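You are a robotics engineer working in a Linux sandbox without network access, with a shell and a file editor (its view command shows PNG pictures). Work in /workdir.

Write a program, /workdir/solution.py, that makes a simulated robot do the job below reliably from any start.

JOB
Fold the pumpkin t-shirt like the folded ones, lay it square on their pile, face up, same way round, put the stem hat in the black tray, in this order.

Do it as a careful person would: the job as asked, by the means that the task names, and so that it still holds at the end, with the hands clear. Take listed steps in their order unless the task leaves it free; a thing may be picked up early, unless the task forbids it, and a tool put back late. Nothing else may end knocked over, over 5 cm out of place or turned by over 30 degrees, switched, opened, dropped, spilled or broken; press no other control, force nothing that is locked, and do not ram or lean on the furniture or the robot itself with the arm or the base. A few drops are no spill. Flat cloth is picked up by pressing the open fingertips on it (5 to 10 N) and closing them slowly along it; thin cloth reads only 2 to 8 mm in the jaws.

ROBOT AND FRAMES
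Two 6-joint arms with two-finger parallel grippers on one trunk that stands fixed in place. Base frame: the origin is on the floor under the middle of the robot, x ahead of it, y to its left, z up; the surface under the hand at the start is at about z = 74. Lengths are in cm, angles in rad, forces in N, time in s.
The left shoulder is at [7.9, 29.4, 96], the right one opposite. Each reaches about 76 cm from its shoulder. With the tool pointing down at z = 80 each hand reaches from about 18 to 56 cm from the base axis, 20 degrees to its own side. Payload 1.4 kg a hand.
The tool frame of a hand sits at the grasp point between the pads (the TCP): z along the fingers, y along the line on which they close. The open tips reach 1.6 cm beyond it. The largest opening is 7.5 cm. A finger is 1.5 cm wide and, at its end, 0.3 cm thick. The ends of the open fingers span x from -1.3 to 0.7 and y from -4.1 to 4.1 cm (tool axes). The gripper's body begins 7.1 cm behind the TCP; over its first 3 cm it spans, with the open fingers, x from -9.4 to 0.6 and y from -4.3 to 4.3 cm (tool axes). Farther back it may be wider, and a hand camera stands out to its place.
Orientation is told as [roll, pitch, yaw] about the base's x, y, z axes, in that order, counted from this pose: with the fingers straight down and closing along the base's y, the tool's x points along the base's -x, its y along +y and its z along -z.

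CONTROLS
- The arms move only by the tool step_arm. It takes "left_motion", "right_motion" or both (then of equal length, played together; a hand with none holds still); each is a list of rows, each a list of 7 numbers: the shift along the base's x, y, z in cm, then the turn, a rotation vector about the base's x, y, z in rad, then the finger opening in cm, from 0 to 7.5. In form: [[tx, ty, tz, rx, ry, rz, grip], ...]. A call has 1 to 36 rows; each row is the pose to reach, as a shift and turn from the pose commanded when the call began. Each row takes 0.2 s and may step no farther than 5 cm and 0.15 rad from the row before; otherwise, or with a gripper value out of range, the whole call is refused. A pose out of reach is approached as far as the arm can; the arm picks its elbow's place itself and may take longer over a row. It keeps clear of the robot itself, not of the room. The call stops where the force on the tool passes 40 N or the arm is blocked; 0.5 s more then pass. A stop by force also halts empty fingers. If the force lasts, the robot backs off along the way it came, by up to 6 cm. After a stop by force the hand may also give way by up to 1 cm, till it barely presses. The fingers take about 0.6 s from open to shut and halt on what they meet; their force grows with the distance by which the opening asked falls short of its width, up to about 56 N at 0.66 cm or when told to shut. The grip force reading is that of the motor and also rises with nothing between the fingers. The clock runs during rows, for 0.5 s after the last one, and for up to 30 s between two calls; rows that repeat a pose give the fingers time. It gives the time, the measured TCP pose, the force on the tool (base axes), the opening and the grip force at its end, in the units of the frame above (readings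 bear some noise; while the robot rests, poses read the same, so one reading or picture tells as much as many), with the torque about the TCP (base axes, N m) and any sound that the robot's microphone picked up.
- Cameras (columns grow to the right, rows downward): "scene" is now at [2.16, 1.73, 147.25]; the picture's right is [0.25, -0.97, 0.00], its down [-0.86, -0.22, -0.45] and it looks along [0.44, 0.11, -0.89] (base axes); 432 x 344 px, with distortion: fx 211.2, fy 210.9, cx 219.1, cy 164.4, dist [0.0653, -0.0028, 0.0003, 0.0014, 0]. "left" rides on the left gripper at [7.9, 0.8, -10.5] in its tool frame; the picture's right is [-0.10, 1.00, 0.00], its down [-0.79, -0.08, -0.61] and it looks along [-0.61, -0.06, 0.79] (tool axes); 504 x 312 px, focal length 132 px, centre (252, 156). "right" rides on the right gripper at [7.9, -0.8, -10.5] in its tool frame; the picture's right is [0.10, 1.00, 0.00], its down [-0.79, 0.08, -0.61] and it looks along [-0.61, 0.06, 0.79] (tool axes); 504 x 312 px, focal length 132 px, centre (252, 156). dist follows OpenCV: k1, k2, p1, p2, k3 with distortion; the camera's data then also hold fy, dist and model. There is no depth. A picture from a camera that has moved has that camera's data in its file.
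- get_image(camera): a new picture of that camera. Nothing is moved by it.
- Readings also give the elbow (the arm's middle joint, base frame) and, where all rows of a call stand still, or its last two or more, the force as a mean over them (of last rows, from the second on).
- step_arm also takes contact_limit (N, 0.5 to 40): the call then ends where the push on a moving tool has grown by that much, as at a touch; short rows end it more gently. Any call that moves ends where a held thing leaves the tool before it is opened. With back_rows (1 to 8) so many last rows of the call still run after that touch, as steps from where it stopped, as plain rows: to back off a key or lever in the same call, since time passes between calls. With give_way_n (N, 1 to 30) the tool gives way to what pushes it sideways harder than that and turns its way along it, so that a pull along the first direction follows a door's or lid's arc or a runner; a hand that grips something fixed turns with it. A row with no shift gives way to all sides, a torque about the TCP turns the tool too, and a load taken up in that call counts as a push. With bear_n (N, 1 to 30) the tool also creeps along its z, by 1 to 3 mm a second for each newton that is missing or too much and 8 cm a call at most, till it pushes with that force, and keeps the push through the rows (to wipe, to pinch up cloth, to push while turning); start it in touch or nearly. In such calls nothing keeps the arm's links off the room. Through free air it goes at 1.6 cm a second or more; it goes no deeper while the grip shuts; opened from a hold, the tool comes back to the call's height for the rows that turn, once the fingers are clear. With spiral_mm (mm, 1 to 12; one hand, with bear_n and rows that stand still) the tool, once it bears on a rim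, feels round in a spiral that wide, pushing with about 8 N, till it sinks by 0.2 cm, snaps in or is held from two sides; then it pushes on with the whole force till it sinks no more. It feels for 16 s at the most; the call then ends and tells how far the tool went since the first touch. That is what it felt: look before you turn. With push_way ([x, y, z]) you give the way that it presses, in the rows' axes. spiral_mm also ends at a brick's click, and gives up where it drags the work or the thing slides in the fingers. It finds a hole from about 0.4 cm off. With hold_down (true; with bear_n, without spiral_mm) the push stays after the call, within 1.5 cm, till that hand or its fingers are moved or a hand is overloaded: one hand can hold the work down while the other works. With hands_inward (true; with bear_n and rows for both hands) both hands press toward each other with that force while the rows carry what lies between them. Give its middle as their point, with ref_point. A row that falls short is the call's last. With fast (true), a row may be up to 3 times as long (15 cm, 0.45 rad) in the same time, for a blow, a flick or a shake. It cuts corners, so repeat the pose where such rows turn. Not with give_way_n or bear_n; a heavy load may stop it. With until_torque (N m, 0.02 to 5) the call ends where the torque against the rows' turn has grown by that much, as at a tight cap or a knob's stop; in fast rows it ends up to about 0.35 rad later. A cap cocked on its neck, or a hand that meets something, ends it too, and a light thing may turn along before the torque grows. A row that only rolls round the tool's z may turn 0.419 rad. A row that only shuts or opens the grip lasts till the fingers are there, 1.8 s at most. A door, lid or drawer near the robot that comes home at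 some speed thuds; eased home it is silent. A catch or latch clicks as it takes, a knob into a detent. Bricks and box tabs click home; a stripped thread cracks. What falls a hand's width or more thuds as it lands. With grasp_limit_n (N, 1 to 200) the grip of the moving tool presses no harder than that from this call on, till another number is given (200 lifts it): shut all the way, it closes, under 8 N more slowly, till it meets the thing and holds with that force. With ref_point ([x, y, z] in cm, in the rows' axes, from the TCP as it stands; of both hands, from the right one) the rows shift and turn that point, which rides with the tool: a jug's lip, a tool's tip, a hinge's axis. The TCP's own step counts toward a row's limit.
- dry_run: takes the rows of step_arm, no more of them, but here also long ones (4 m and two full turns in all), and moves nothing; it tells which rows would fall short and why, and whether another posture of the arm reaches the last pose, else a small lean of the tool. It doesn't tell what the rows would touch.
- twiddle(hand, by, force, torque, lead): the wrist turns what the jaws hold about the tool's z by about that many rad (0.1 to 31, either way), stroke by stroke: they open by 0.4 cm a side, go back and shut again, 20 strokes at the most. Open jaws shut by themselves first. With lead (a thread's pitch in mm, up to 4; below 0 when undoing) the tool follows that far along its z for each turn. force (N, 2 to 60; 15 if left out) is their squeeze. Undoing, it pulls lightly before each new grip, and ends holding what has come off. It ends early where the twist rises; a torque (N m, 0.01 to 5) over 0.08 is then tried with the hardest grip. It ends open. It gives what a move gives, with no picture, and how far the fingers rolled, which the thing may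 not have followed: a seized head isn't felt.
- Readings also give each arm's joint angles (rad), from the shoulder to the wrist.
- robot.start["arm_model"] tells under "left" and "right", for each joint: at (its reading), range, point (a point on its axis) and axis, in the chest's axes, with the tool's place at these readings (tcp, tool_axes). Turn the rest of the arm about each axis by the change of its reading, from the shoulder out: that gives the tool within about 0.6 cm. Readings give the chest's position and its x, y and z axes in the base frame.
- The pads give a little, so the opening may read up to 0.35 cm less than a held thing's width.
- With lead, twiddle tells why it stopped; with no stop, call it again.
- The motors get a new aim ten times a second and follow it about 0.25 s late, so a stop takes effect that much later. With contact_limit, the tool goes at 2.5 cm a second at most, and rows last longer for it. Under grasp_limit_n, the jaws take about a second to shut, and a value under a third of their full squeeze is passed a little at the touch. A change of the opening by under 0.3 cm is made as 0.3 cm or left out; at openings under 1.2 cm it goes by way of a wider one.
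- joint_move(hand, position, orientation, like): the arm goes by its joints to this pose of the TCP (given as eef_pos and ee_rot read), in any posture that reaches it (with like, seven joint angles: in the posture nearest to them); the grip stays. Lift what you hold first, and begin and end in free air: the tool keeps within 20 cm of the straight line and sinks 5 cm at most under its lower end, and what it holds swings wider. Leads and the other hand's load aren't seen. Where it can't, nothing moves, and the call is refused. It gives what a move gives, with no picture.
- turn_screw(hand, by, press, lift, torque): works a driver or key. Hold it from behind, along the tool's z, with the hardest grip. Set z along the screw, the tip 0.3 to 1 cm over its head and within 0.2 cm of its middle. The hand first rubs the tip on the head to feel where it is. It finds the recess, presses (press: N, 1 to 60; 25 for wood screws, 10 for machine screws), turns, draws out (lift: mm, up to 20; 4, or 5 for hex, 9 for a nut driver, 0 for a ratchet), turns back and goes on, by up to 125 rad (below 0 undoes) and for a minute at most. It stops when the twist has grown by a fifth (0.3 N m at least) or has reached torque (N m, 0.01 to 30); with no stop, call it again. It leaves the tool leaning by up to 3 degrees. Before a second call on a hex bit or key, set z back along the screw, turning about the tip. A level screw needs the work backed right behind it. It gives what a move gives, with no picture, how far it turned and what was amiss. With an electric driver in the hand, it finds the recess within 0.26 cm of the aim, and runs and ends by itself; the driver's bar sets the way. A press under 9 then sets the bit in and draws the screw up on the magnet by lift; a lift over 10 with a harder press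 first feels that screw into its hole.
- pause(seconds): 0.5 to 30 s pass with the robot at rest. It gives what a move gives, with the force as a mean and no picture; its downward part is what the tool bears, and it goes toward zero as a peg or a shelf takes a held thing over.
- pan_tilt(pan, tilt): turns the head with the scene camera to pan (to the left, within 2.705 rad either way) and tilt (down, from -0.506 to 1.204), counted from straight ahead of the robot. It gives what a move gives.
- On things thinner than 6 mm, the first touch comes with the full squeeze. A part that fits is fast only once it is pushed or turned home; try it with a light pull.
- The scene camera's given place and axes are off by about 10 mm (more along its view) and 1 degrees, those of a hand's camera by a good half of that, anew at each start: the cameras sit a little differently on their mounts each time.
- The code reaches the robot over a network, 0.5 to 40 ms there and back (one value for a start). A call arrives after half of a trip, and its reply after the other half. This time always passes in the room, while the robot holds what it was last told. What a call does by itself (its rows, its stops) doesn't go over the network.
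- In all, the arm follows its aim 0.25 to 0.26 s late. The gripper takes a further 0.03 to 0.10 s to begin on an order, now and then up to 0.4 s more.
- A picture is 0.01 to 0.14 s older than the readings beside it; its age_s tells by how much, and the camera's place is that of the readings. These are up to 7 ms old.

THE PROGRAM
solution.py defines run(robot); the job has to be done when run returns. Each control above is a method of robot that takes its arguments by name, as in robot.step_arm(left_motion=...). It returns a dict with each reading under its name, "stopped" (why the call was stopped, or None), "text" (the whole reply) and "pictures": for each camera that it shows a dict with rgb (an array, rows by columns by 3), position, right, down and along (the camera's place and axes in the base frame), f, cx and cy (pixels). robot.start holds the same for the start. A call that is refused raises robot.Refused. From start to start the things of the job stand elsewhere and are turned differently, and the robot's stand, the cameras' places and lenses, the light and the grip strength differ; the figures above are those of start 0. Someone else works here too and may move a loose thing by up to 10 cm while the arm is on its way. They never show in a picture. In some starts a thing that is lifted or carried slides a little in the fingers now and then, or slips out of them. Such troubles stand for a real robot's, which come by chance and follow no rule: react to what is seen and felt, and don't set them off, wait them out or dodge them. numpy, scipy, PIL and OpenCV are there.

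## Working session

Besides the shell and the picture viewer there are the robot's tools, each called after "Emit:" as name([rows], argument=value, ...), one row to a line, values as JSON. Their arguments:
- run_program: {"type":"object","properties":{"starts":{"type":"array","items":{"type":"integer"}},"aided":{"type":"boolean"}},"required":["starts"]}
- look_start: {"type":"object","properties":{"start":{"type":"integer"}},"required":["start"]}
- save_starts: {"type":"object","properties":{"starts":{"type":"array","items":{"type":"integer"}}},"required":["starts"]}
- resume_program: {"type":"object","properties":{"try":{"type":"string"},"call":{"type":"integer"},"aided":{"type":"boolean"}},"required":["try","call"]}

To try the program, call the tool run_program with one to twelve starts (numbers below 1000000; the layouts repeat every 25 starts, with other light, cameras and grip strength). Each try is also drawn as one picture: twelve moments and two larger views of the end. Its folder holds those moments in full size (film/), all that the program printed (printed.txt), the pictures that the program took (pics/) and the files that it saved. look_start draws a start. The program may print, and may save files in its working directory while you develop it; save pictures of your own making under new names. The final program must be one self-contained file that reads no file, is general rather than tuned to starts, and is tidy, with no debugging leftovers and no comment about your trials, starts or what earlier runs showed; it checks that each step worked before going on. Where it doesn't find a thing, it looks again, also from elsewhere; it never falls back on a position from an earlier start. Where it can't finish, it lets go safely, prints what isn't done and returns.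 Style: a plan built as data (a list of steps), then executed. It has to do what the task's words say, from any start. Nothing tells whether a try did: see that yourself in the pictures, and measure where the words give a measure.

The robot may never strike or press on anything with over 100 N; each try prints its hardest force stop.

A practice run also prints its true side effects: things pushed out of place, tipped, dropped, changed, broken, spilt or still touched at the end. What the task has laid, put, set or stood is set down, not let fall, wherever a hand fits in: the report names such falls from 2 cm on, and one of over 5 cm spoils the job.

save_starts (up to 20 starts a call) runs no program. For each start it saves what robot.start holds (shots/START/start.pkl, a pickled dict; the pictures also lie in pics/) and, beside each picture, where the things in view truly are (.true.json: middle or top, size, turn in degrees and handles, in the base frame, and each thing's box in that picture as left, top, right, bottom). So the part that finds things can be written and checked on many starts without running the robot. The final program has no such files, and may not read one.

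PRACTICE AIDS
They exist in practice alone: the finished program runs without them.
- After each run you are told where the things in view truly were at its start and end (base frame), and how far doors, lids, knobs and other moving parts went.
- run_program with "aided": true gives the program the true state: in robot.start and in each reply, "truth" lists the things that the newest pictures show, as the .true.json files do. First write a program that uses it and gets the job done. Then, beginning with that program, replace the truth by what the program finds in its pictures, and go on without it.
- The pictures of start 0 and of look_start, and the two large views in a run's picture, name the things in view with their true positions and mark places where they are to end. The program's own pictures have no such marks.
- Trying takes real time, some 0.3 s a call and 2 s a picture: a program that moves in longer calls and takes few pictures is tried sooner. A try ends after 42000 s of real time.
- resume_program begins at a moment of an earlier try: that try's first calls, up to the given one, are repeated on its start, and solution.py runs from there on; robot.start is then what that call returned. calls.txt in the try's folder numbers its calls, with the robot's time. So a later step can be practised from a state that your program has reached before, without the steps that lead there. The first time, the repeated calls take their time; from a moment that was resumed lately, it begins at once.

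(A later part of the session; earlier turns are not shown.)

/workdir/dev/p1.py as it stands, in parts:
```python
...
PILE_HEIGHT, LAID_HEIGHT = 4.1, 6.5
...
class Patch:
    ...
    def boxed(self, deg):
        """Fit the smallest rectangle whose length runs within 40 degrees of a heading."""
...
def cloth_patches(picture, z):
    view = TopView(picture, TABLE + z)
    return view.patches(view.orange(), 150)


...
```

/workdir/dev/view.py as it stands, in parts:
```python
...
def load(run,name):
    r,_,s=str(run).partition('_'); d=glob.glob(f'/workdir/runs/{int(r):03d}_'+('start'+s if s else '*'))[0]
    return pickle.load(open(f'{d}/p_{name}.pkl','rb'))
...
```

```bash
cd /workdir/dev; cat lib4.py
```

```text
import numpy as np, cv2, pickle, time, re
from scipy.spatial.transform import Rotation as Rot
R0=np.diag([-1.,1,-1])
HANDS=('left','right')
TIP=np.array([0,0,1.6])
LOG=open('log.txt','w')
def log(*a): print(*a,file=LOG,flush=True)
def A(x): return np.array(x,float)
def rot(v): return Rot.from_rotvec(A(v)).as_matrix()
def ori(yaw=0,lean=(0,0)):
    "yaw in degrees; lean: the way the body leans (x,y), its length in degrees"
    return rot(np.radians([-lean[1],lean[0],0]))@rot([0,0,np.radians(yaw)])@R0
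def dirv(deg): return A([np.cos(np.radians(deg)),np.sin(np.radians(deg)),0])
UP=A([0,0,1])
class Short(Exception): pass
class Bot:
    "all poses are of the finger tips"
    def __init__(s,robot):
        s.r=robot; s.last=robot.start
        s.grip={h:min(7.5,s.last[h+'_opening']) if s.last[h+'_finger_force']<3 else 0. for h in HANDS}
        s.cmd={h:s.pose(h) for h in HANDS}
    def pose(s,h):
        R=Rot.from_euler('xyz',s.last[h+'_ee_rot']).as_matrix()@R0
        return A(s.last[h+'_eef_pos'])+R@TIP,R
    def note(s,tag,hands):
        l=s.last
        log(f"[{l['time_s']:.1f}] {tag}",'STOP:'+str(l['stopped'])[:90] if l['stopped'] else '')
        for h in hands: log('    ',h[0],np.round(s.pose(h)[0],2),np.round(np.degrees(l[h+'_ee_rot']),1),'F',l[h+'_force'],'o',l[h+'_opening'],l[h+'_finger_force'],'cmd',np.round(s.cmd[h][0],2))
        for line in l['text'].split('\n'):
            if not re.match(r'(time_s|left_|right_|chest|head|stopped|(left|right) joints allow)',line): log('    !!',line[:200])
    def motion(s,paths):
        m={}
        for h,path in paths.items():
            p0,Q0=s.cmd[h]
            m[h+'_motion']=[[*map(float,p-Q@TIP-p0+Q0@TIP),*map(float,Rot.from_matrix(Q@Q0.T).as_rotvec()),float(g)] for p,Q,g in path]
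        return m
    def rows(s,paths,tag='',**kw):
        n=len(next(iter(paths.values())))
        for a in range(0,n,36):
            part={h:p[a:a+36] for h,p in paths.items()}
            s.last=s.r.step_arm(**s.motion(part),**kw)
            short='out of reach' in s.last['text']
            for h,path in part.items():
                p,Q,g=path[-1]; s.grip[h]=g
                if short or s.last['stopped']: s.cmd[h]=s.pose(h)
                elif 'bear_n' in kw: s.cmd[h]=(A([*p[:2],s.pose(h)[0][2]-.3-(np.linalg.norm((p-SHOULDER[h])[:2])/42)**2]),Q)
                else: s.cmd[h]=(p,Q)
            s.note(tag,part)
            if short:
                s.shorts=getattr(s,'shorts',0)+1
                if s.shorts>6: raise Short(tag)
            if s.last['stopped']: break
        return s.last
    def path(s,way,step=4.,turn=.13):
        def split(cur,nxt,step,turn):
            rv={h:Rot.from_matrix(nxt[h][1]@cur[h][1].T).as_rotvec() for h in way}
            n=max(1,*[int(np.ceil(max(np.linalg.norm(nxt[h][0]-cur[h][0])/step,np.linalg.norm(nxt[h][0]-nxt[h][1]@TIP-cur[h][0]+cur[h][1]@TIP)/4.9,np.linalg.norm(rv[h])/turn))) for h in way])
            return [{h:(cur[h][0]+(nxt[h][0]-cur[h][0])*f,rot(rv[h]*f)@cur[h][1],cur[h][2]+(nxt[h][2]-cur[h][2])*f) for h in way} for f in np.arange(1,n+1)/n]
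        def fit(row): return {h:(p,feasible(h,p,R),g) for h,(p,R,g) in row.items()}
        rows=[{h:(*s.cmd[h],s.grip[h]) for h in way}]
        for i in range(max(len(w) for w in way.values())):
            nxt=fit({h:tuple(c if v is None else (A(v) if k<2 else v) for k,(v,c) in enumerate(zip(w[min(i,len(w)-1)],rows[-1][h]))) for h,w in way.items()})
            for row in split(rows[-1],nxt,step,turn): rows+=split(rows[-1],fit(row),4.9,.148)
        return {h:[r[h] for r in rows[1:]] for h in way}
    def go(s,tag,way,step=4.,turn=.13,**kw): return s.rows(s.path(way,step,turn),tag,**kw)
    def dry(s,way):
        t=s.r.dry_run(**s.motion(way))['text']; return t
    def pic(s,cam,name):
        r=s.r.get_image(camera=cam); p=r['pictures'][cam]
        pickle.dump((p,{k:v for k,v in r.items() if k!='pictures'},{k:v for k,v in s.last.items() if k!='pictures'}),open(f'p_{name}.pkl','wb'))
        for t in r.get('truth',[]) or []:
            if t.get('name')=='pumpkin t-shirt': s.shirt=t; log('  pic',name,[c for c in t['own_corners']],t['neck'],'top',t['top_z'],t['lies_open'])
        return r
    def settle(s,goal):
        s.go('settle',{h:[(s.cmd[h][0]+(A(t)-s.pose(h)[0])*.9,None,None)] for h,t in goal.items()})
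    def pinch(s,spec,force=6,n=5):
        "spec: hand -> shift while closing"
        s.rows({h:[(*s.cmd[h],s.grip[h])]*6 for h in spec},'press',bear_n=force,push_way=[0,0,-1])
        paths={}
        for h,sh in spec.items():
            p,R=s.cmd[h]; g=s.grip[h]
            paths[h]=[(p+A(sh)*min(1,k/n),R,g*(1-min(1,k/n))) for k in range(1,n+3)]
        s.rows(paths,'pinch',bear_n=force,push_way=[0,0,-1])
PARK={'left':[([24,50,98],ori(45,(-12,-12)),4)],'right':[([24,-45,98],ori(-30,(-12,10)),4)]}
def truth(r,name): return [x for x in r['truth'] if x['name']==name][0]
class Frame:
    "u from the hem toward the collar, v to the shirt's left"
    def __init__(s,o,deg): s.o=A([o[0],o[1],74]); s.deg=deg; s.u=dirv(deg); s.v=dirv(deg+90)
    def __call__(s,u,v,z=0): return s.o+u*s.u+v*s.v+z*UP
def fit_frame(sh,use=(0,1,2,3,4)):
    M=A([[0,-15.05],[0,15.05],[30.6,23],[30.6,-23],[38.5,0]])[list(use)]; P=A(sh['own_corners']+[sh['neck']])[list(use),:2]
    m=(M-M.mean(0))@[1,1j]; p=(P-P.mean(0))@[1,1j]; a=np.angle((p*m.conj()).sum())
    o=P.mean(0)@[1,1j]-M.mean(0)@[1,1j]*np.exp(1j*a)
    return Frame([o.real,o.imag],np.degrees(a))
SHOULDER={'left':A([6,30,96]),'right':A([6,-30,96])}
def joints(h,tip,R):
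    "-> slack of reach in cm, wrist pitch, wrist swing, wrist roll (rad)"
    w=A(tip)-R@TIP+R@A([-4.24,0,-16.75])-SHOULDER[h]
    r=A([w[0],w[1],0]); rho=np.linalg.norm(r); r/=rho; t=np.cross(UP,r)
    z=R[:,2]; swing=np.arcsin(z@t); d=z-(z@t)*t; d/=np.linalg.norm(d)
    p=A([rho-2,w[2]])-7.35*A([d@r,d[2]]); L=np.linalg.norm(p); a,c=26.4,25.2
    fore=np.arctan2(p[1],p[0])-np.arccos(np.clip((L*L+c*c-a*a)/(2*L*c),-1,1))
    pitch=fore-np.arctan2(d[2],d@r)-.25
    n=np.cross(t,d); roll=np.arctan2(-R[:,0]@np.cross(n,z)*-1,-R[:,0]@n*-1)
    return a+c-L,pitch,swing,roll
def reaching(h,tip,yaw,toward=None,least=0,slack=1.2):
    "least lean (toward the shoulder, or along the given way) that reaches"
    d=(SHOULDER[h]-tip)[:2] if toward is None else A(toward)[:2]; d=d/np.linalg.norm(d)
    for l in np.arange(least,75,1.):
        R=ori(yaw,d*l); j=joints(h,tip,R)
        if j[0]>slack and j[1]<1.3: return R
    raise Short('unreachable %s %s'%(h,tip))
def feasible(h,tip,R):
    "R, leant and rolled no more than the joints need"
    d=unit((tip-SHOULDER[h])*[1,1,0])
    for k in range(150):
        slack,pitch,swing,roll=joints(h,tip,R)
        if slack<1.8 or pitch>1.5: R=rot(np.cross(d,UP)*.01)@R
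        elif abs(roll)>2.0: R=R@rot([0,0,ROLL*np.sign(roll)*.01])
        else: break
    return R
ROLL=1
def unit(v): v=A(v); return v/np.linalg.norm(v)
def heading(v): return np.degrees(np.arctan2(v[1],v[0]))
def resync(b,h): b.cmd[h]=b.pose(h)
def mirror(p,a,c):
    e=unit(c-a); r=p-a; return a+2*(r@e)*e-r
from scipy.optimize import least_squares
def project(p,P):
    d=np.asarray(P,float)-p['position']; z=d@p['along']; x=d@p['right']/z; y=d@p['down']/z
    if 'dist' in p:
        k1,k2,p1,p2,k3=p['dist']; r=x*x+y*y; s=1+k1*r+k2*r*r+k3*r**3
        x,y=x*s+2*p1*x*y+p2*(r+2*x*x),y*s+p1*(r+2*y*y)+2*p2*x*y
    return np.where(z>0,p['cx']+p['f']*x,-9),np.where(z>0,p['cy']+p.get('fy',p['f'])*y,-9)
def sample(p,P):
    u,v=project(p,P)
    return cv2.remap(p['rgb'].astype('f4'),np.atleast_2d(u).astype('f4'),np.atleast_2d(v).astype('f4'),cv2.INTER_LINEAR)
def redness(im): return (im[...,0]-im[...,1])/(im.sum(-1)+12)
def mount_error(p,tip,R,g):
    apex=[tip+R@A([.45,s*(g/2+.15),0]) for s in (-1,1)]; seen=[]
    for a in apex:
        u,v=(int(x) for x in project(p,a))
        w=cv2.resize(p['rgb'][v-18:v+20,u-17:u+18].max(2).astype('f4'),None,fx=4,fy=4,interpolation=cv2.INTER_CUBIC)
        dark=np.percentile(w[-16:],8); bright=np.percentile(w[:24],20)
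        if bright<1.7*dark: return None
        n,lab=cv2.connectedComponents((w<(dark+bright)/2).astype('u1'))
        k=np.bincount(lab[-1][lab[-1]>0]).argmax(); r,c=np.nonzero(lab==k)
        if r.min()<8: return None
        seen.append([u-17+(c[r<r.min()+6].mean()+.5)/4-.5,v-18+(r.min()+2.5)/4-.5])
    fit=least_squares(lambda t:(np.stack(project({**p,'position':p['position']+R@t},A(apex)),1)-seen).ravel(),np.zeros(3))
    return fit.x if np.abs(fit.fun).max()<4 else None
HALF=[(0,15.05),(22.7,15),(22.3,18.8),(30.6,23),(35,16),(39.7,5.1),(38.5,0)]
OUTLINE=HALF+[(u,-v) for u,v in HALF[-2::-1]]
CENTRES=[[39.7,18.5],[41.1,25.0],[38.0,15.1],[43.6,9.3],[40.0,9.7],[38.0,20.1],[42.7,19.8],[39.7,23.5],[44.3,14.6],[37.7,25.2],[47.3,14.7],[40.7,10.6]]
def layout(robot): return int(np.argmin(np.linalg.norm(A(CENTRES)-truth(robot.start,'pumpkin t-shirt')['centre'][:2],axis=1)))
def outline(S): return A([S(u,v) for u,v in OUTLINE])
def calibrate(b,S):
    way={}
    for h,s in (('left',1),('right',-1)):
        p=S(11,s*9,7); way[h]=[(p,reaching(h,p,0,slack=3),5.5)]
    b.go('cal',way,step=4.8); b.mount={}
    for h in HANDS:
        t=mount_error(b.pic(h,'cal'+h[0])['pictures'][h],*b.pose(h),b.last[h+'_opening']); log('  !! mount',h,t)
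        b.mount[h]=np.zeros(3) if t is None else t
def hand_pic(b,h,name):
    p=b.pic(h,name)['pictures'][h]; tip,R=b.pose(h); g=b.last[h+'_opening']/2
    p={**p,'position':p['position']+R@b.mount[h]}; rgb=p['rgb'].copy()
    for s in (-1,1):
        P=A([[x,s*(g+y),.15] for x in (-1.4,.8) for y in (-.25,.6)]+[[x,s*(g+y),-7] for x in (-2.5,2.5) for y in (-.3,4.5)])@R.T+tip
        cv2.fillConvexPoly(rgb,cv2.convexHull(np.stack(project(p,P),1).astype('i4')),(0,0,0))
    return {**p,'rgb':rgb}
def match(p,poly,at,z=74.4,size=4.,search=3.5):
    "shift of the outline, near the point `at`, that fits the picture best"
    k=.1; n=int(size/k); m=n+int(search/k); g=np.arange(-n,n+1)*k
    im=sample(p,np.stack([*np.meshgrid(at[0]+g,at[1]+g),np.full((len(g),)*2,z)],-1))
    w=np.clip((redness(im)-.11)/.1,-1,1)*(im.max(-1)>25)
    T=np.zeros((2*m+1,)*2,'u1'); cv2.fillPoly(T,[np.round(((poly[:,:2]-at[:2])/k+m)*16).astype('i4')],255,cv2.LINE_AA,4)
    sc=cv2.matchTemplate(T.astype('f4')/127.5-1,w.astype('f4'),cv2.TM_CCORR)/np.abs(w).sum()
    d=(m-n-np.indices(sc.shape))*k; i=np.unravel_index((sc-.002*(d**2).sum(0)).argmax(),sc.shape)
    return A([d[1][i],d[0][i],0]),sc[i]
class Grip:
    def __init__(s,edge,inward,R,d,poly,thick=.3,out=1.4): s.edge=A(edge); s.inward=inward; s.R=R; s.d=d; s.poly=poly; s.thick=thick; s.shift=np.zeros(3); s.out=out
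    def centre(s,up): c=s.edge+s.shift+s.inward*(s.d-s.out)/2; c[2]=74.2+s.thick+up; return c
def pinch(b,G,name,force=5,move=1,n=5,tol=(-.6,.4),side_tol=.7):
    b.go('over',{h:[(g.centre(6)-g.R[:,2]*1.5,g.R,5.5),(g.centre(2.5),g.R,5.5)] for h,g in G.items()})
    aim={}
    for h,g in G.items():
        s,q=match(hand_pic(b,h,name+h[0]+'h'),g.poly+g.shift,g.edge+g.shift,74.2+g.thick); g.shift=g.shift+s
        aim[h]=b.cmd[h][0]+(g.centre(0)-b.pose(h)[0])*[1,1,0]
        log('  !! aim',h,g.shift.round(2),round(q,2))
    todo=list(G)
    for k in range(3):
        if len(G)==2:
            d=(aim['left']-aim['right'])*[1,1,0]; lack=12.8-np.linalg.norm(d)
            if lack>0:
                for h in todo: aim[h]=aim[h]+unit(d)*lack/len(todo)*(1 if h=='left' else -1)
        b.go('align',{h:[(b.cmd[h][0]*[1,1,0]+UP*G[h].centre(2.3)[2],None,None)]*(k>0)+[(aim[h]*[1,1,0]+UP*G[h].centre(up)[2],G[h].R,G[h].d+G[h].out) for up in (2.3,.6)] for h in todo})
        b.rows({h:[(*b.cmd[h],b.grip[h])]*7 for h in todo},'press',bear_n=force,push_way=[0,0,-1])
        for h in list(todo):
            g=G[h]; tip=b.pose(h)[0]
            s,q=match(hand_pic(b,h,name+h[0]+'0'),g.poly+g.shift,g.edge+g.shift,tip[2]+g.thick*.5); g.shift=g.shift+s
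            err=(g.centre(0)-tip)*[1,1,0]; e=err@g.inward; side=np.linalg.norm(err-e*g.inward)
            log('  !! touch',h,g.shift.round(2),round(q,2),'e',round(e,2),'side',round(side,2))
            if tol[0]<e<tol[1] and side<side_tol: todo.remove(h)
            aim[h]=b.cmd[h][0]+err
        if not todo: break
    b.rows({h:[(b.cmd[h][0]+g.inward*move*(b.grip[h]/2+.15)*min(1,k/n),b.cmd[h][1],b.grip[h]*(1-min(1,k/n))) for k in range(1,n+2)] for h,g in G.items()},'pinch',bear_n=force,push_way=[0,0,-1])
    for h,g in G.items(): g.at=b.pose(h)[0]
    b.go('ease',{h:[(b.cmd[h][0]*[1,1,0]+UP*(g.at[2]+1.5)+g.inward*.3,None,0)]*2 for h,g in G.items()})
    for h in G: b.pic(h,name+h[0]+'1')
    return {h:b.last[h+'_opening']>.09 for h in G}
def grab(b,G,name,**kw):
    todo=G
    for k in range(3):
        ok=pinch(b,todo,name,**kw); todo={h:g for h,g in todo.items() if not ok[h]}
        if not todo: return
        for g in todo.values(): g.d+=.4
    raise Short('no grip')
def arc(b,ends,name,n=12,pics=True):
    "ends: hand -> (end, R, height)"
    way={}
    for h,(end,R1,height) in ends.items():
        p0,Ra=b.cmd[h]; rv=Rot.from_matrix(R1@Ra.T).as_rotvec(); way[h]=[]
        for t in np.linspace(0,np.pi,n+1)[1:]:
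            way[h].append((p0+(end-p0)*(1-np.cos(t))/2+UP*height*np.sin(t),rot(rv*t/np.pi)@Ra,0))
    b.go('arc1',{h:w[:n//2] for h,w in way.items()},step=2.5)
    if pics: b.pic(list(ends)[0],name+'m')
    b.go('arc2',{h:w[n//2:]+w[-1:] for h,w in way.items()},step=2.5)
    for h in ends: b.pic(h,name+h[0]+'2')
def release(b,ways,name):
    W={}
    for h,d in ways.items():
        p,R=b.cmd[h]
        W[h]=[(p+d*.3,None,1.5),(p+d*.8,None,2.5),(p+d*2+UP*.5,None,2.5),(p+d*2+UP*2-R[:,2]*4,None,2.5)]
    b.go('open',W,step=1.5)
    for h in ways: b.pic(h,name+h[0]+'3')
WAIT={'left':(A([36,42,88]),ori(20,(-10,5))),'right':(A([30,-22,88]),ori(45,(0,-20)))}
def aside(b,h):
    p,R=b.cmd[h]
    if np.linalg.norm(p-PARK[h][0][0])<3: return
    b.go('aside',{h:[(WAIT[h][0],WAIT[h][1],3)]},step=4.8,turn=.145)
def look(b,name):
    aside(b,'right'); aside(b,'left')
    b.go('park',PARK,step=4.8,turn=.145)
    return b.pic('scene',name)['pictures']['scene']
def blob(p,near,z=74.6):
    k=.25; X,Y=np.meshgrid(np.arange(14,75,k),np.arange(-42,52,k))
    im=sample(p,np.stack([X,Y,np.full_like(X,z)],-1))
    m=cv2.morphologyEx((redness(im)>.11).astype('u1'),cv2.MORPH_OPEN,np.ones((3,3)))
    n,lab,st,c=cv2.connectedComponentsWithStats(m)
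    c=c*k+[14,-42]; ok=[i for i in range(1,n) if st[i,4]*k*k>120]
    i=min(ok,key=lambda i:np.linalg.norm(c[i]-near[:2]))
    return np.stack([X[lab==i],Y[lab==i]],1)
def rect(P,deg):
    best=None
    for a in deg+np.arange(-25,25,.5):
        q=P@A([dirv(a)[:2],dirv(a+90)[:2]]).T; lo,hi=np.percentile(q,1.5,0),np.percentile(q,98.5,0)
        if best is None or np.prod(hi-lo)<best[0]: best=(np.prod(hi-lo),a,(lo+hi)/2,(hi-lo)/.97)
    _,a,c,size=best; F=Frame(c[0]*dirv(a)+c[1]*dirv(a+90),a); F.size=size
    log('  !! rect',F.o[:2].round(1),a,size.round(1),'fill',round(len(P)/16/np.prod(size),2)); return F
def box(F,L,W): return A([F(u*L/2,v*W/2) for u,v in ((-1,-1),(-1,1),(1,1),(1,-1))])

def old_mounts(b,run):
    import glob,os
    if os.environ.get('START'): b.mount={h:np.zeros(3) for h in HANDS}; return
    t=open('/workdir/runs/%03d_start%d/log.txt'%run).read()
    b.mount={h:A(re.search(r'mount %s \[(.*?)\]'%h,t).group(1).split()) for h in HANDS}
def run_no():
    import os
    return int(os.environ.get('RUN') or os.getcwd().split('/')[-1].split('_')[0])
```

```bash
cd /workdir/dev; cat e11.py; echo ==========; cat e12.py; echo =======; cat view.py mv.py grid.py fake.py lg.sh
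```

```text
def F(b,*use): return fit_frame(b.shirt,use or (0,1,2,3,4))
def press(b,h,p,R,op,force):
    b.go('over',{h:[(p+UP*6-R[:,2],R,op),(p+UP*.8,R,op)]})
    b.rows({h:[(*b.cmd[h],op)]*8},'press',bear_n=force,push_way=[0,0,-1])
def lift_off(b,h):
    p,R=b.cmd[h]; b.go('up',{h:[(p+UP*4,R,None),(p+UP*5-R[:,2]*4,R,None)]})
def pull_out(b,S,d):
    p=S(35.3,0,.4); R=reaching('left',p+S.u*d,S.deg,toward=-S.u,slack=3)
    press(b,'left',p,R,4.5,6)
    b.go('slide',{'left':[(b.cmd['left'][0]+S.u*d,R,4.5)]},step=.8,bear_n=6,push_way=[0,0,-1]); lift_off(b,'left')
def survey(b,p,name,h='left'):
    b.go('survey',{h:[(b.cmd[h][0]*[1,1,0]+UP*max(87,b.cmd[h][0][2]),None,None),(p*[1,1,0]+A([4,0,92]),ori(0 if h=='left' else 0),7)]},step=4.8,turn=.145); b.pic(h,name)
def tip(b,S,s,h,name,height,us,D=23.3):
    edge=S(29.6,s*22.5); yaw=S.deg
    if s<0 and h=='left': yaw+=np.clip(edge[1]*2.5,-27,0)
    g=Grip(edge,-s*dirv(yaw+90),reaching(h,edge,yaw,toward=-dirv(yaw),slack=3),2.3,outline(S))
    grab(b,{h:g},name)
    end=g.at-s*S.v*D+UP*2.8
    R1=reaching(h,end+S.u*max(us),S.deg,slack=2.5); p0,Ra=b.cmd[h]; rv=Rot.from_matrix(R1@Ra.T).as_rotvec()
    way=[(p0+(end-p0)*(1-np.cos(t))/2+UP*height*np.sin(t)+S.u*np.interp(t/np.pi,(0,.3,.55,.8,1),(0,*us)),rot(rv*min(1,2*t/np.pi))@Ra,0) for t in np.linspace(0,np.pi,15)[1:]]
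    b.go('arc',{h:way+way[-1:]},step=2.6)
    b.pic(h,name+'2'); release(b,{h:-s*S.v},name)
def fix(b,S,s,name):
    c=A(b.shirt['own_corners'][(s+1)//2]); c[2]=74
    if abs((c-S.o)@S.v)<11.5: return
    edge=c+S.u*max(1.5,20-c[0]); sq=A([c,c+S.u*12-s*S.v*1.5,c+S.u*12-s*S.v*12,c-s*S.v*12-S.u*((c-S.o)@S.u)])
    g=Grip(edge,-s*S.v,ori(S.deg,S.u[:2]*np.clip((26.5-edge[0])*4.5,0,33)),2.3,sq); grab(b,{'left':g},name)
    end=S(max(1,19.8-S.o[0]),s*5.5)+g.shift; end[2]=g.at[2]+1.5
    arc(b,{'left':(end,ori(S.deg,S.u[:2]*np.clip((26.5-end[0])*4.5,0,33)),3.5)},name,pics=False); release(b,{'left':-s*S.v},name); look(b,name.upper())
SIDES={'left':1,'right':-1}
def paired(h,deg,lx=0,out=22): s=SIDES[h]; return ori(deg-90*s,(dirv(deg)*lx+dirv(deg+90)*s*out)[:2])
def sideways(h,p,deg,lx=0):
    for out in range(25,36):
        R=paired(h,deg,lx,out)
        if joints(h,p,R)[0]>2.5: break
    return R
def cross(b,S,w,high):
    poly=A([S(0,w/2),S(30,w/2),S(30,-w/2),S(0,-w/2)]); v=w/2-2.3
    G={h:Grip(S(0,s*v),S.u,sideways(h,S(0,s*v),S.deg),2.4,poly,1.) for h,s in SIDES.items()}
    b.go('near',{h:[(g.centre(9)+S.v*SIDES[h]*5+S.u*4,g.R,5.5)] for h,g in G.items()},step=4.8,turn=.145)
    grab(b,G,'x'); mid=(G['left'].at+G['right'].at)/2; half=np.linalg.norm(G['left'].at-G['right'].at)/2+.2
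    def way(*w):
        return {h:[(mid+S.u*u+UP*z+S.v*s*half,sideways(h,mid+S.u*u+UP*z+S.v*s*half,S.deg,lx),0) for u,z,lx in w] for h,s in SIDES.items()}
    b.go('lift',way((.5,6,0),(1,high*.6,-5),(2,high,-10)),step=2.5); b.pic('left','x2')
    e=(A(b.shirt['neck'])-S.o)@S.u-2.4-1.2
    b.go('over',way((e-12,min(high,14),-5),(e-5,8,0)),step=2.5); b.pic('left','x3')
    e=(A(b.shirt['neck'])-S.o)@S.u-2.4-1.2
    b.go('down',way((e-1.5,4,0),(e,2.,0),(e,2.,0)),step=2); b.pic('left','x5')
    release(b,{h:S.u for h in G},'x')
    b.go('apart',{h:[(b.cmd[h][0]+S.v*s*6+UP*2-S.u*3,None,None)] for h,s in SIDES.items()})
def turn(b,P,by,goal,force,name,op=7.4):
    h='left'; c=P(0,0,2.5); y0=heading(c-SHOULDER[h])+np.clip(-by/2,-100,100)
    press(b,h,c,ori(y0),op,force); b.pic(h,name+'0'); c=b.cmd[h][0]; d=(goal-P.o)*[1,1,0]
    b.go('turn',{h:[(c+d*k/4,ori(y0+by*k/4),op) for k in (1,2,3,4,4)]},step=1,bear_n=force,push_way=[0,0,-1])
    b.pic(h,name+'1'); lift_off(b,h); b.go('back',{h:[(b.cmd[h][0]+UP*3,ori(y0+by/2),None)]},turn=.145)
def packet(b,name):
    p=look(b,name); sh=b.shirt; n=A(sh['neck'])-sh['centre']; P=rect(blob(p,A(sh['centre']),75.3),heading(n)); P.o=A([*sh['centre'][:2],74]); P.size+=.6; return P
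def transfer(b,P,T):
    L,W=P.size; Q=Frame(P.o,P.deg+180); Q.deg=(Q.deg+180)%360-180; poly=box(Q,L,W); v=W/2-2.3
    G={h:Grip(Q(-L/2,s*v),Q.u,sideways(h,Q(-L/2,s*v),Q.deg),3.3,poly,1.5,1.6) for h,s in SIDES.items()}
    b.go('near',{h:[(g.centre(9)+Q.v*SIDES[h]*5+Q.u*3,g.R,5.5)] for h,g in G.items()},step=4.8,turn=.145)
    grab(b,G,'y',force=6); half=np.linalg.norm(G['left'].at-G['right'].at)/2+.2
    def way(*w):
        return {h:[(Q(u,s*half,z),sideways(h,Q(u,s*half,z),Q.deg,lx),0) for Q,u,z,lx in w] for h,s in SIDES.items()}
    b.go('lift',way((Q,-L/2+3,7,0),(Q,-L/2+7,15,0),(Q,0,21,-5),(Q,0,24.5,-10)),step=2.5); b.pic('left','y2')
    b.go('carry',way((T,-6,24.5,-5),(T,-9,24.5,0),(T,-9,22,0)),step=2.5); b.pic('scene','y3'); b.pic('right','y4')
    b.go('lay',way((T,-6,20,0),(T,-1,16,0),(T,4,11,5),(T,6.5,7,8),(T,7,6,8),(T,7,6,8)),step=2); b.pic('left','y5')
    release(b,{h:T.u for h in G},'y')
    b.go('apart',{h:[(b.cmd[h][0]+T.v*s*6+UP*2-T.u*3,None,None)] for h,s in SIDES.items()})
U=[(-3,-3,0,1),(-3,-2,1.5,1.5),(-3,-1,2.5,1),(-4,-4,1.5,1.5),(-4,-2,3,1),(-2,0,1,1),(-5,-5,3,1.5),(-3,-3,-1,0),(-2,-2,2,2),(-5,-1,1,1),(-3,1,3,0),(-1.5,-1.5,0,0)]
STARTS=[0,25,1,26,5,30,6,31,7,32,9,34]
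def main(b,robot):
    import os
    k=STARTS.index(int(os.environ.get('START') or os.getcwd().split('start')[-1]))
    robot.pan_tilt(pan=0.15,tilt=1.05)
    b.shirt=truth(robot.start,'pumpkin t-shirt'); S=F(b)
    t=truth(robot.start,'folded pumpkin t-shirt'); T=Frame(t['centre'],t['yaw']+90)
    calibrate(b,S); aside(b,'right')
    tip(b,S,1,'left','a',8.8,U[k])
    S=F(b,0,3,4); tip(b,S,-1,'left','b',(7,8.8)[k%2],U[(k+5)%12]); p=look(b,'B')
    S=Frame(A(b.shirt['neck'])-38.5*S.u,S.deg)
    fix(b,S,1,'c'); fix(b,S,-1,'d')
    if S.o[0]<22: pull_out(b,S,23.5-S.o[0]); p=look(b,'P')
    Q=rect(blob(p,S(20,0)),S.deg); S=Frame(A(b.shirt['neck'])-38.5*Q.u,Q.deg)
    cross(b,S,Q.size[1]+.8,(21,18)[k%2]); aside(b,'right'); survey(b,A(b.shirt['centre']),'xs'); P=packet(b,'X')
    goal=A([37,T.o[1]+25,74]); force=(5,8,12)[k%3]
    turn(b,P,-195-P.deg,goal,force,'t'); P=packet(b,'T'); rest=(180-P.deg+180)%360-180
    if abs(rest)>8: turn(b,P,rest*1.15,goal,force,'u'); P=packet(b,'U')
    transfer(b,P,T)
    aside(b,'left'); survey(b,T.o+A([2,0,0]),'ys','right'); look(b,'Y')
def run(robot):
    b=Bot(robot)
    try: main(b,robot)
    except Short as e: log('short',e)
    robot.pan_tilt(pan=2.6,tilt=-.4)
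==========
def F(b,*use): return fit_frame(b.shirt,use or (0,1,2,3,4))
def press(b,h,p,R,op,force):
    b.go('over',{h:[(p+UP*6-R[:,2],R,op),(p+UP*.8,R,op)]})
    b.rows({h:[(*b.cmd[h],op)]*8},'press',bear_n=force,push_way=[0,0,-1])
def lift_off(b,h):
    p,R=b.cmd[h]; b.go('up',{h:[(p+UP*4,R,None),(p+UP*5-R[:,2]*4,R,None)]})
def survey(b,p,name,h='left'):
    b.go('survey',{h:[(b.cmd[h][0]*[1,1,0]+UP*max(87,b.cmd[h][0][2]),None,None),(p*[1,1,0]+A([4,0,92]),ori(0 if h=='left' else 0),7)]},step=4.8,turn=.145); b.pic(h,name)
SIDES={'left':1,'right':-1}
def paired(h,deg,lx=0,out=22): s=SIDES[h]; return ori(deg-90*s,(dirv(deg)*lx+dirv(deg+90)*s*out)[:2])
def sideways(h,p,deg,lx=0):
    for out in range(25,36):
        R=paired(h,deg,lx,out)
        if joints(h,p,R)[0]>2.5: break
    return R
def cross(b,S,w,high):
    poly=A([S(0,w/2),S(30,w/2),S(30,-w/2),S(0,-w/2)]); v=w/2-2.3
    G={h:Grip(S(0,s*v),S.u,sideways(h,S(0,s*v),S.deg),2.4,poly,1.) for h,s in SIDES.items()}
    b.go('near',{h:[(g.centre(9)+S.v*SIDES[h]*5+S.u*4,g.R,5.5)] for h,g in G.items()},step=4.8,turn=.145)
    grab(b,G,'x'); mid=(G['left'].at+G['right'].at)/2; half=np.linalg.norm(G['left'].at-G['right'].at)/2+1.
    def way(*w):
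        return {h:[(mid+S.u*u+UP*z+S.v*s*half,sideways(h,mid+S.u*u+UP*z+S.v*s*half,S.deg,lx),0) for u,z,lx in w] for h,s in SIDES.items()}
    b.go('lift',way((.5,6,0),(1,high*.6,-5),(2,high,-10)),step=2.5); b.pic('left','x2'); b.pic('scene','x2s')
    e=(A(b.shirt['neck'])-mid)@S.u-4.3; mid=mid+S.v*((A(b.shirt['neck'])-mid)@S.v)
    b.go('over',way((e-11,min(high,14),-5),(e-4,7,0)),step=2.5); b.pic('left','x3'); b.pic('right','x4')
    e=(A(b.shirt['neck'])-mid)@S.u-4.3
    b.go('down',way((e-1.2,3.5,0),(e,1.,0),(e,1.,0)),step=2); b.pic('left','x5')
    release(b,{h:S.u for h in G},'x')
    b.go('apart',{h:[(b.cmd[h][0]+S.v*s*6+UP*2-S.u*3,None,None)] for h,s in SIDES.items()})
def turn(b,P,by,goal,force,name,op=7.4):
    h='left'; c=P(0,0,2.5); y0=heading(c-SHOULDER[h])+np.clip(-by/2,-100,100)
    press(b,h,c,ori(y0),op,force); b.pic(h,name+'0'); c=b.cmd[h][0]; d=(goal-P.o)*[1,1,0]
    b.go('turn',{h:[(c+d*k/4,ori(y0+by*k/4),op) for k in (1,2,3,4,4)]},step=1,bear_n=force,push_way=[0,0,-1])
    b.pic(h,name+'1'); lift_off(b,h); b.go('back',{h:[(b.cmd[h][0]+UP*3,ori(y0+by/2),None)]},turn=.145)
def packet(b,name,move=True):
    p=look(b,name) if move else b.pic('scene',name)['pictures']['scene']
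    sh=b.shirt; n=A(sh['neck'])-sh['centre']; P=rect(blob(p,A(sh['centre']),75.3),heading(n)); P.o=A([*sh['centre'][:2],74]); P.size+=.6; return P
def tilt_at(spec,g):
    t0,stack,top=spec[2:5]
    return min(top,t0+np.degrees(np.arcsin(min(1,stack/max(g,.01)))))
def bite(b,Q,L,W,spec,force,n=8):
    poly=box(Q,L,W); v=W/2-3.; G={}
    for h,s in SIDES.items():
        d,out=spec[h][:2]; G[h]=Grip(Q(-L/2,s*v),Q.u,sideways(h,Q(-L/2,s*v),Q.deg,-tilt_at(spec[h],d+out)),d,poly,1.,out)
    b.go('near',{h:[(g.centre(9)+Q.v*SIDES[h]*5+Q.u*3,g.R,5.5)] for h,g in G.items()},step=4.8,turn=.145)
    b.go('over',{h:[(g.centre(6),g.R,None),(g.centre(3.5),g.R,g.d+g.out)] for h,g in G.items()})
    aim={}
    for h,g in G.items():
        s,q=match(hand_pic(b,h,'y'+h[0]+'h'),g.poly,g.edge,75.); g.shift=(s@Q.u)*Q.u+np.clip(s@Q.v,-.7,.7)*Q.v
        aim[h]=b.cmd[h][0]+(g.centre(0)-b.pose(h)[0])*[1,1,0]; log('  !! aim',h,s.round(2),round(q,2))
    d=(aim['left']-aim['right'])*[1,1,0]; lack=max(0,12.4-np.linalg.norm(d))
    for h in G: aim[h]=aim[h]+unit(d)*lack/2*SIDES[h]
    b.go('align',{h:[(aim[h]*[1,1,0]+UP*G[h].centre(up)[2],None,None) for up in (3,1.2)] for h in G})
    b.rows({h:[(*b.cmd[h],b.grip[h])]*9 for h in G},'press',bear_n=force,push_way=[0,0,-1])
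    for h in G: b.pic(h,'y'+h[0]+'0')
    paths={}
    for h,g in G.items():
        p,R=b.cmd[h]; g0=b.grip[h]; t0=tilt_at(spec[h],g0); paths[h]=[]; t=t0
        for k in range(1,n+4):
            op=g0*max(0,1-k/n); t=min(t+8,tilt_at(spec[h],op)); a0,a=np.radians([t0,t])
            paths[h].append((p+Q.u*(g0*np.cos(a0)-op*np.cos(a))/2*spec[h][5]+UP*(op*np.sin(a)-g0*np.sin(a0))/2,rot(-Q.v*(a-a0))@R,op))
    b.rows(paths,'pinch',bear_n=force,push_way=[0,0,-1])
    for h,g in G.items(): g.at=b.pose(h)[0]
    b.go('ease',{h:[(b.cmd[h][0]*[1,1,0]+UP*(g.at[2]+2),None,0)]*2 for h,g in G.items()})
    for h in G: b.pic(h,'y'+h[0]+'1')
    return G
def transfer(b,P,T,spec,force):
    L,W=P.size; Q=Frame(P.o,P.deg+180); Q.deg=(Q.deg+180)%360-180
    G=bite(b,Q,L,W,spec,force); half=np.linalg.norm(G['left'].at-G['right'].at)/2+.8
    print('open',b.last['left_opening'],b.last['right_opening'])
    def way(*w):
        return {h:[(Q(u,s*half,z),sideways(h,Q(u,s*half,z),Q.deg,lx),0) for Q,u,z,lx in w] for h,s in SIDES.items()}
    b.go('lift',way((Q,-L/2+3,6,0),(Q,-L/2+5,11,0)),step=2.5); b.pic('left','y2'); b.pic('right','y2r'); b.pic('scene','y2s')
    print(b.shirt['own_corners'],b.shirt['neck'])
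    if min(b.shirt['neck'][2],*[c[2] for c in b.shirt['own_corners'][:2]])<80: return False
    b.go('lift',way((Q,-L/2+7,16,0),(Q,0,21,-5),(Q,0,24,-10)),step=2.5); b.pic('left','y3')
    b.go('carry',way((T,-5,24,-10),(T,-8.5,24,-10),(T,-8.5,22,-10)),step=2.5); b.pic('right','y4')
    b.go('lay',way((T,-6,20,-5),(T,-1,16,0),(T,3,11,5),(T,5.5,7,8),(T,6,5.5,8),(T,6,5.5,8)),step=2); b.pic('left','y5')
    release(b,{h:T.u for h in G},'y')
    b.go('apart',{h:[(b.cmd[h][0]+T.v*s*6+UP*2-T.u*3,None,None)] for h,s in SIDES.items()})
    return True
VAR={19:({'left':(4.3,1.,6,.7,38,1),'right':(4.0,1.,6,.7,32,1)},dict(force=7)),
17:({'left':(7.2,-2.2,0,0,0,1),'right':(4.5,1.,6,.7,38,1)},dict(force=8)),
18:({'left':(4.5,1.,25,0,25,1),'right':(7.2,-2.2,8,0,8,1)},dict(force=8))}
def main(b,robot):
    old_mounts(b,(15,0)); k=run_no()
    r=b.pic('scene','s'); p=r['pictures']['scene']
    t=truth(r,'folded pumpkin t-shirt'); T=Frame(t['centre'],t['yaw']+90)
    if b.shirt['lies_open']>.4:
        Q=rect(blob(p,A(b.shirt['centre'])),0); S=Frame(A(b.shirt['neck'])-38.5*Q.u,Q.deg)
        cross(b,S,Q.size[1]+.8,21); P=packet(b,'X')
        goal=A([37,T.o[1]+25,74])
        turn(b,P,-192-P.deg,goal,8,'t'); P=packet(b,'T')
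    else: P=packet(b,'T',False)
    if transfer(b,P,T,VAR[k][0],**VAR[k][1]):
        aside(b,'left'); survey(b,T.o+A([2,0,0]),'ys','right'); look(b,'Y')
def run(robot):
    b=Bot(robot)
    try: main(b,robot)
    except Short as e: log('short',e)
=======
import numpy as np, cv2, pickle, sys, glob, os
def project(p,P):
    d=np.asarray(P,float)-p['position']; z=d@p['along']; x=d@p['right']/z; y=d@p['down']/z
    if 'dist' in p:
        k1,k2,p1,p2,k3=p['dist']; r=x*x+y*y; s=1+k1*r+k2*r*r+k3*r**3
        x,y=x*s+2*p1*x*y+p2*(r+2*x*x),y*s+p1*(r+2*y*y)+2*p2*x*y
    u=p['cx']+p['f']*x; v=p['cy']+p.get('fy',p['f'])*y
    return np.where(z>0,u,-1),np.where(z>0,v,-1)
def top(p,z=74.3,x=(12,72),y=(-42,52),s=8,grid=True):
    X,Y=np.meshgrid(np.arange(x[1],x[0],-1/s),np.arange(y[1],y[0],-1/s),indexing='ij')
    u,v=project(p,np.stack([X,Y,np.full_like(X,z)],-1))
    im=cv2.remap(np.ascontiguousarray(p['rgb'][:,:,::-1]),u.astype('f4'),v.astype('f4'),cv2.INTER_CUBIC)
    if grid:
        for a in range(int(np.ceil(x[0]/10))*10,x[1],10):
            cv2.putText(im,str(a),(0,int((x[1]-a)*s)+4),0,.4,(255,255,255),1)
            for b in range(int(np.ceil(y[0]/10))*10,y[1],10):
                cv2.drawMarker(im,(int((y[1]-b)*s),int((x[1]-a)*s)),(255,255,255),0,5)
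                cv2.putText(im,str(b),(int((y[1]-b)*s)-8,10),0,.4,(255,255,255),1)
    return im
def tile(ims,n):
    h=max(i.shape[0] for i in ims); w=max(i.shape[1] for i in ims)
    ims=[cv2.copyMakeBorder(i,0,h-i.shape[0]+2,0,w-i.shape[1]+2,0) for i in ims]
    while len(ims)%n: ims.append(np.zeros_like(ims[0]))
    return np.vstack([np.hstack(ims[i:i+n]) for i in range(0,len(ims),n)])
def load(run,name):
    r,_,s=str(run).partition('_'); d=glob.glob(f'/workdir/runs/{int(r):03d}_'+('start'+s if s else '*'))[0]
    return pickle.load(open(f'{d}/p_{name}.pkl','rb'))
if __name__=='__main__':
    # view.py run cols name[:t] ...   (t: top view)
    run=sys.argv[1]; ims=[]
    for n in sys.argv[3:]:
        name,*o=n.split(':'); p,r,_=load(run,name)
        if o and o[0]=='t':
            im=top(p,z=float(o[1]) if len(o)>1 else 74.3,s=5.4)
            for t in r.get('truth',[]):
                if t['name']=='pumpkin t-shirt':
                    for c in t['own_corners']+[t['neck']]: cv2.circle(im,(int((52-c[1])*5.4),int((72-c[0])*5.4)),2,(255,0,0),-1)
        elif o and o[0]=='z': im=cv2.resize(p['rgb'][60:216,126:378,::-1],None,fx=2,fy=2,interpolation=cv2.INTER_CUBIC)
        else: im=np.ascontiguousarray(p['rgb'][:,:,::-1])
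        im=cv2.convertScaleAbs(im,alpha=1.25)
        cv2.putText(im,name,(20,im.shape[0]-8),0,.6,(0,255,255),1); ims.append(im)
    cv2.imwrite('/workdir/v/o.png',tile(ims,int(sys.argv[2])))
# mv.py cols run/name[:t|:z] ...
from view import *
ims=[]
for n in sys.argv[2:]:
    run,n=n.split('/')
    for m in n.split(','):
        name,*o=m.split(':')
        try: p,r,_=load(run,name)
        except Exception as e: print('missing',run,name); continue
        if o and o[0]=='t':
            im=top(p,z=float(o[1]) if len(o)>1 else 74.3,s=5.4,x=(14,72))
            for t in r.get('truth',[]):
                if t['name']=='pumpkin t-shirt':
                    for c in t['own_corners']+[t['neck']]: cv2.circle(im,(int((52-c[1])*5.4),int((72-c[0])*5.4)),2,(255,0,0),-1)
        elif o and o[0]=='z': im=cv2.resize(p['rgb'][60:216,126:378,::-1],None,fx=2,fy=2,interpolation=cv2.INTER_CUBIC)
        else: im=np.ascontiguousarray(p['rgb'][:,:,::-1])
        im=cv2.convertScaleAbs(im,alpha=1.2)
        cv2.putText(im,run+'/'+name,(20,im.shape[0]-8),0,.5,(0,255,255),1); ims.append(im)
cv2.imwrite('/workdir/v/o.png',tile(ims,int(sys.argv[1])) if ims else np.zeros((20,20,3),'u1'))
# grid.py cols run name starts... : cropped top views round the shirt
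from view import *
ims=[]
for spec in sys.argv[2:]:
  run,names,starts=spec.split('/')
  for s in starts.split(','):
    for name in names.split(','):
        try: p,r,_=load(f'{run}_{s}',name)
        except Exception as e: continue
        T=[t for t in r.get('truth',[]) if t['name']=='pumpkin t-shirt']; c=T[0]['centre'] if T else [40,10]
        hx=23 if name in 'ABCDP' else 16
        x=(int(c[0]-hx),int(c[0]+hx)); y=(int(c[1]-16),int(c[1]+16)); k=7.5
        im=top(p,z=max(74.3,c[2]+.5),s=k,x=x,y=y,grid=False)
        for t in T:
            for q in t['own_corners']+[t['neck']]: cv2.circle(im,(int((y[1]-q[1])*k),int((x[1]-q[0])*k)),2,(255,0,0),-1)
        im=cv2.convertScaleAbs(im,alpha=1.2); cv2.putText(im,f'{s}/{name}',(2,12),0,.45,(0,255,255),1); ims.append(im)
cv2.imwrite('/workdir/v/o.png',tile(ims,int(sys.argv[1])))
# offline smoke test: an ideal robot that returns saved pictures
import sys,pickle,glob,json,os,numpy as np,runpy
from scipy.spatial.transform import Rotation as Rot
class Fake:
    class Refused(Exception): pass
    def __init__(s,n):
        s.start=pickle.load(open(f'/workdir/shots/{n}/start.pkl','rb')); s.start['truth']=json.load(open(glob.glob(f'/workdir/shots/{n}/pics/*scene.true.json')[0]))['things']
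        s.s=dict(s.start); s.s['stopped']=None; s.s['text']=''
    def step_arm(s,**kw):
        s.s=dict(s.s); n=None
        for h in ('left','right'):
            m=kw.get(h+'_motion')
            if m is None: continue
            m=np.array(m); assert len(m)<=36 and n in (None,len(m)); n=len(m)
            full=np.vstack([np.zeros(7),m]); st=np.linalg.norm(np.diff(full[:,:3],axis=0),axis=1).max(); r=Rot.from_rotvec(full[:,3:6]); tr=(r[1:]*r[:-1].inv()).magnitude().max()
            assert st<=5 and tr<=.15 and m[:,6].min()>=0 and m[:,6].max()<=7.5,(st,tr)
            s.s[h+'_eef_pos']=list(np.array(s.s[h+'_eef_pos'])+m[-1,:3]); s.s[h+'_ee_rot']=list((Rot.from_rotvec(m[-1,3:6])*Rot.from_euler('xyz',s.s[h+'_ee_rot'])).as_euler('xyz'))
            s.s[h+'_opening']=max(.25,m[-1,6])
            if 'bear_n' in kw: s.s[h+'_eef_pos'][2]=75.8
        s.s['time_s']+=.2*n+.5; return s.s
    def get_image(s,camera): return s.s
    def pan_tilt(s,**k): return s.s
    def pause(s,**k): return s.s
    def dry_run(s,**k): return {'text':'all rows reachable'}
os.makedirs('/tmp/f',exist_ok=True); os.chdir('/tmp/f')
for n in sys.argv[1:]:
    g=runpy.run_path('/workdir/solution.py'); G=g['run'].__globals__
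    G['match']=lambda *a,**k:(np.zeros(3),1.); G['mount_error']=lambda *a:np.zeros(3)
    def rect(P,deg,G=G):
        F=G['Frame']([35,r.start['truth'][0]['centre'][1]],deg); F.size=np.array([20.,18]); return F
    if 'blob' in G: G['blob']=lambda *a:None; G['rect']=rect
    os.environ['START']=n; r=Fake(int(n)%25); g['run'](r); print(n,'t',round(r.s['time_s']))
#!/bin/bash
# lg.sh run_start pattern : compact log
f=$(ls -d /workdir/runs/$(printf %03d ${1%_*})_start${1#*_})/log.txt
awk '/^\[/{if(l)print l; l=$0; next}{sub(/^ +/,""); if($1=="pic"||$1=="!!"){if(l)print l; l=""; print "   " $0} else l=l" "$0}END{print l}' $f | tr -s ' ' | grep -E "${2:-.}" | cut -c1-170
```

```bash
cd /workdir/dev; cat > t.py <<'EOF'
exec(open('p1.py').read())
from view import load
np.set_printoptions(precision=2,suppress=True,linewidth=200)
for run in ['14_0','14_1','14_3']:
    p,r,_=load(run,'B')
    print([ (k,type(v).__name__) for k,v in p.items()])
    for patch in cloth_patches(p,PILE_HEIGHT):
        b=patch.boxed(0); print(run,b.area,b.centre,b.length,b.width,b.fill,len(b.holes)/16,b.frame.deg)
EOF
python3 t.py; python3 mv.py 2 14_0/B,B:t:78
```

```text
[('position', 'ndarray'), ('right', 'ndarray'), ('down', 'ndarray'), ('along', 'ndarray'), ('f', 'float'), ('cx', 'float'), ('cy', 'float'), ('fy', 'float'), ('dist', 'ndarray'), ('model', 'str'), ('age_s', 'float'), ('rgb', 'ndarray')]
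14_0 519.0625 [36.96 17.9  78.1 ] 35.8462188796995 14.786223271259617 0.9793074132891225 0.0 1.0
14_0 299.875 [ 26.95 -16.87  78.1 ] 18.30588806314828 16.54799816109226 0.9899288803200835 0.125 2.0
[('position', 'ndarray'), ('right', 'ndarray'), ('down', 'ndarray'), ('along', 'ndarray'), ('f', 'float'), ('cx', 'float'), ('cy', 'float'), ('fy', 'float'), ('dist', 'ndarray'), ('model', 'str'), ('age_s', 'float'), ('rgb', 'ndarray')]
14_1 529.125 [38.67 25.17 78.1 ] 36.458333333333336 15.104166666666668 0.9608701477832511 0.0 0.0
14_1 306.4375 [26.52 -9.84 78.1 ] 18.48803985153808 16.801429431990574 0.9865175365730674 0.0 1.0
[('position', 'ndarray'), ('right', 'ndarray'), ('down', 'ndarray'), ('along', 'ndarray'), ('f', 'float'), ('cx', 'float'), ('cy', 'float'), ('fy', 'float'), ('dist', 'ndarray'), ('model', 'str'), ('age_s', 'float'), ('rgb', 'ndarray')]
14_3 605.3125 [40.45  9.86 78.1 ] 36.618299733972236 16.57362218160476 0.9973877569591779 0.0 6.0
14_3 309.6875 [ 32.17 -24.16  78.1 ] 18.489583333333336 16.927083333333336 0.9894968580715058 0.0 0.0
```

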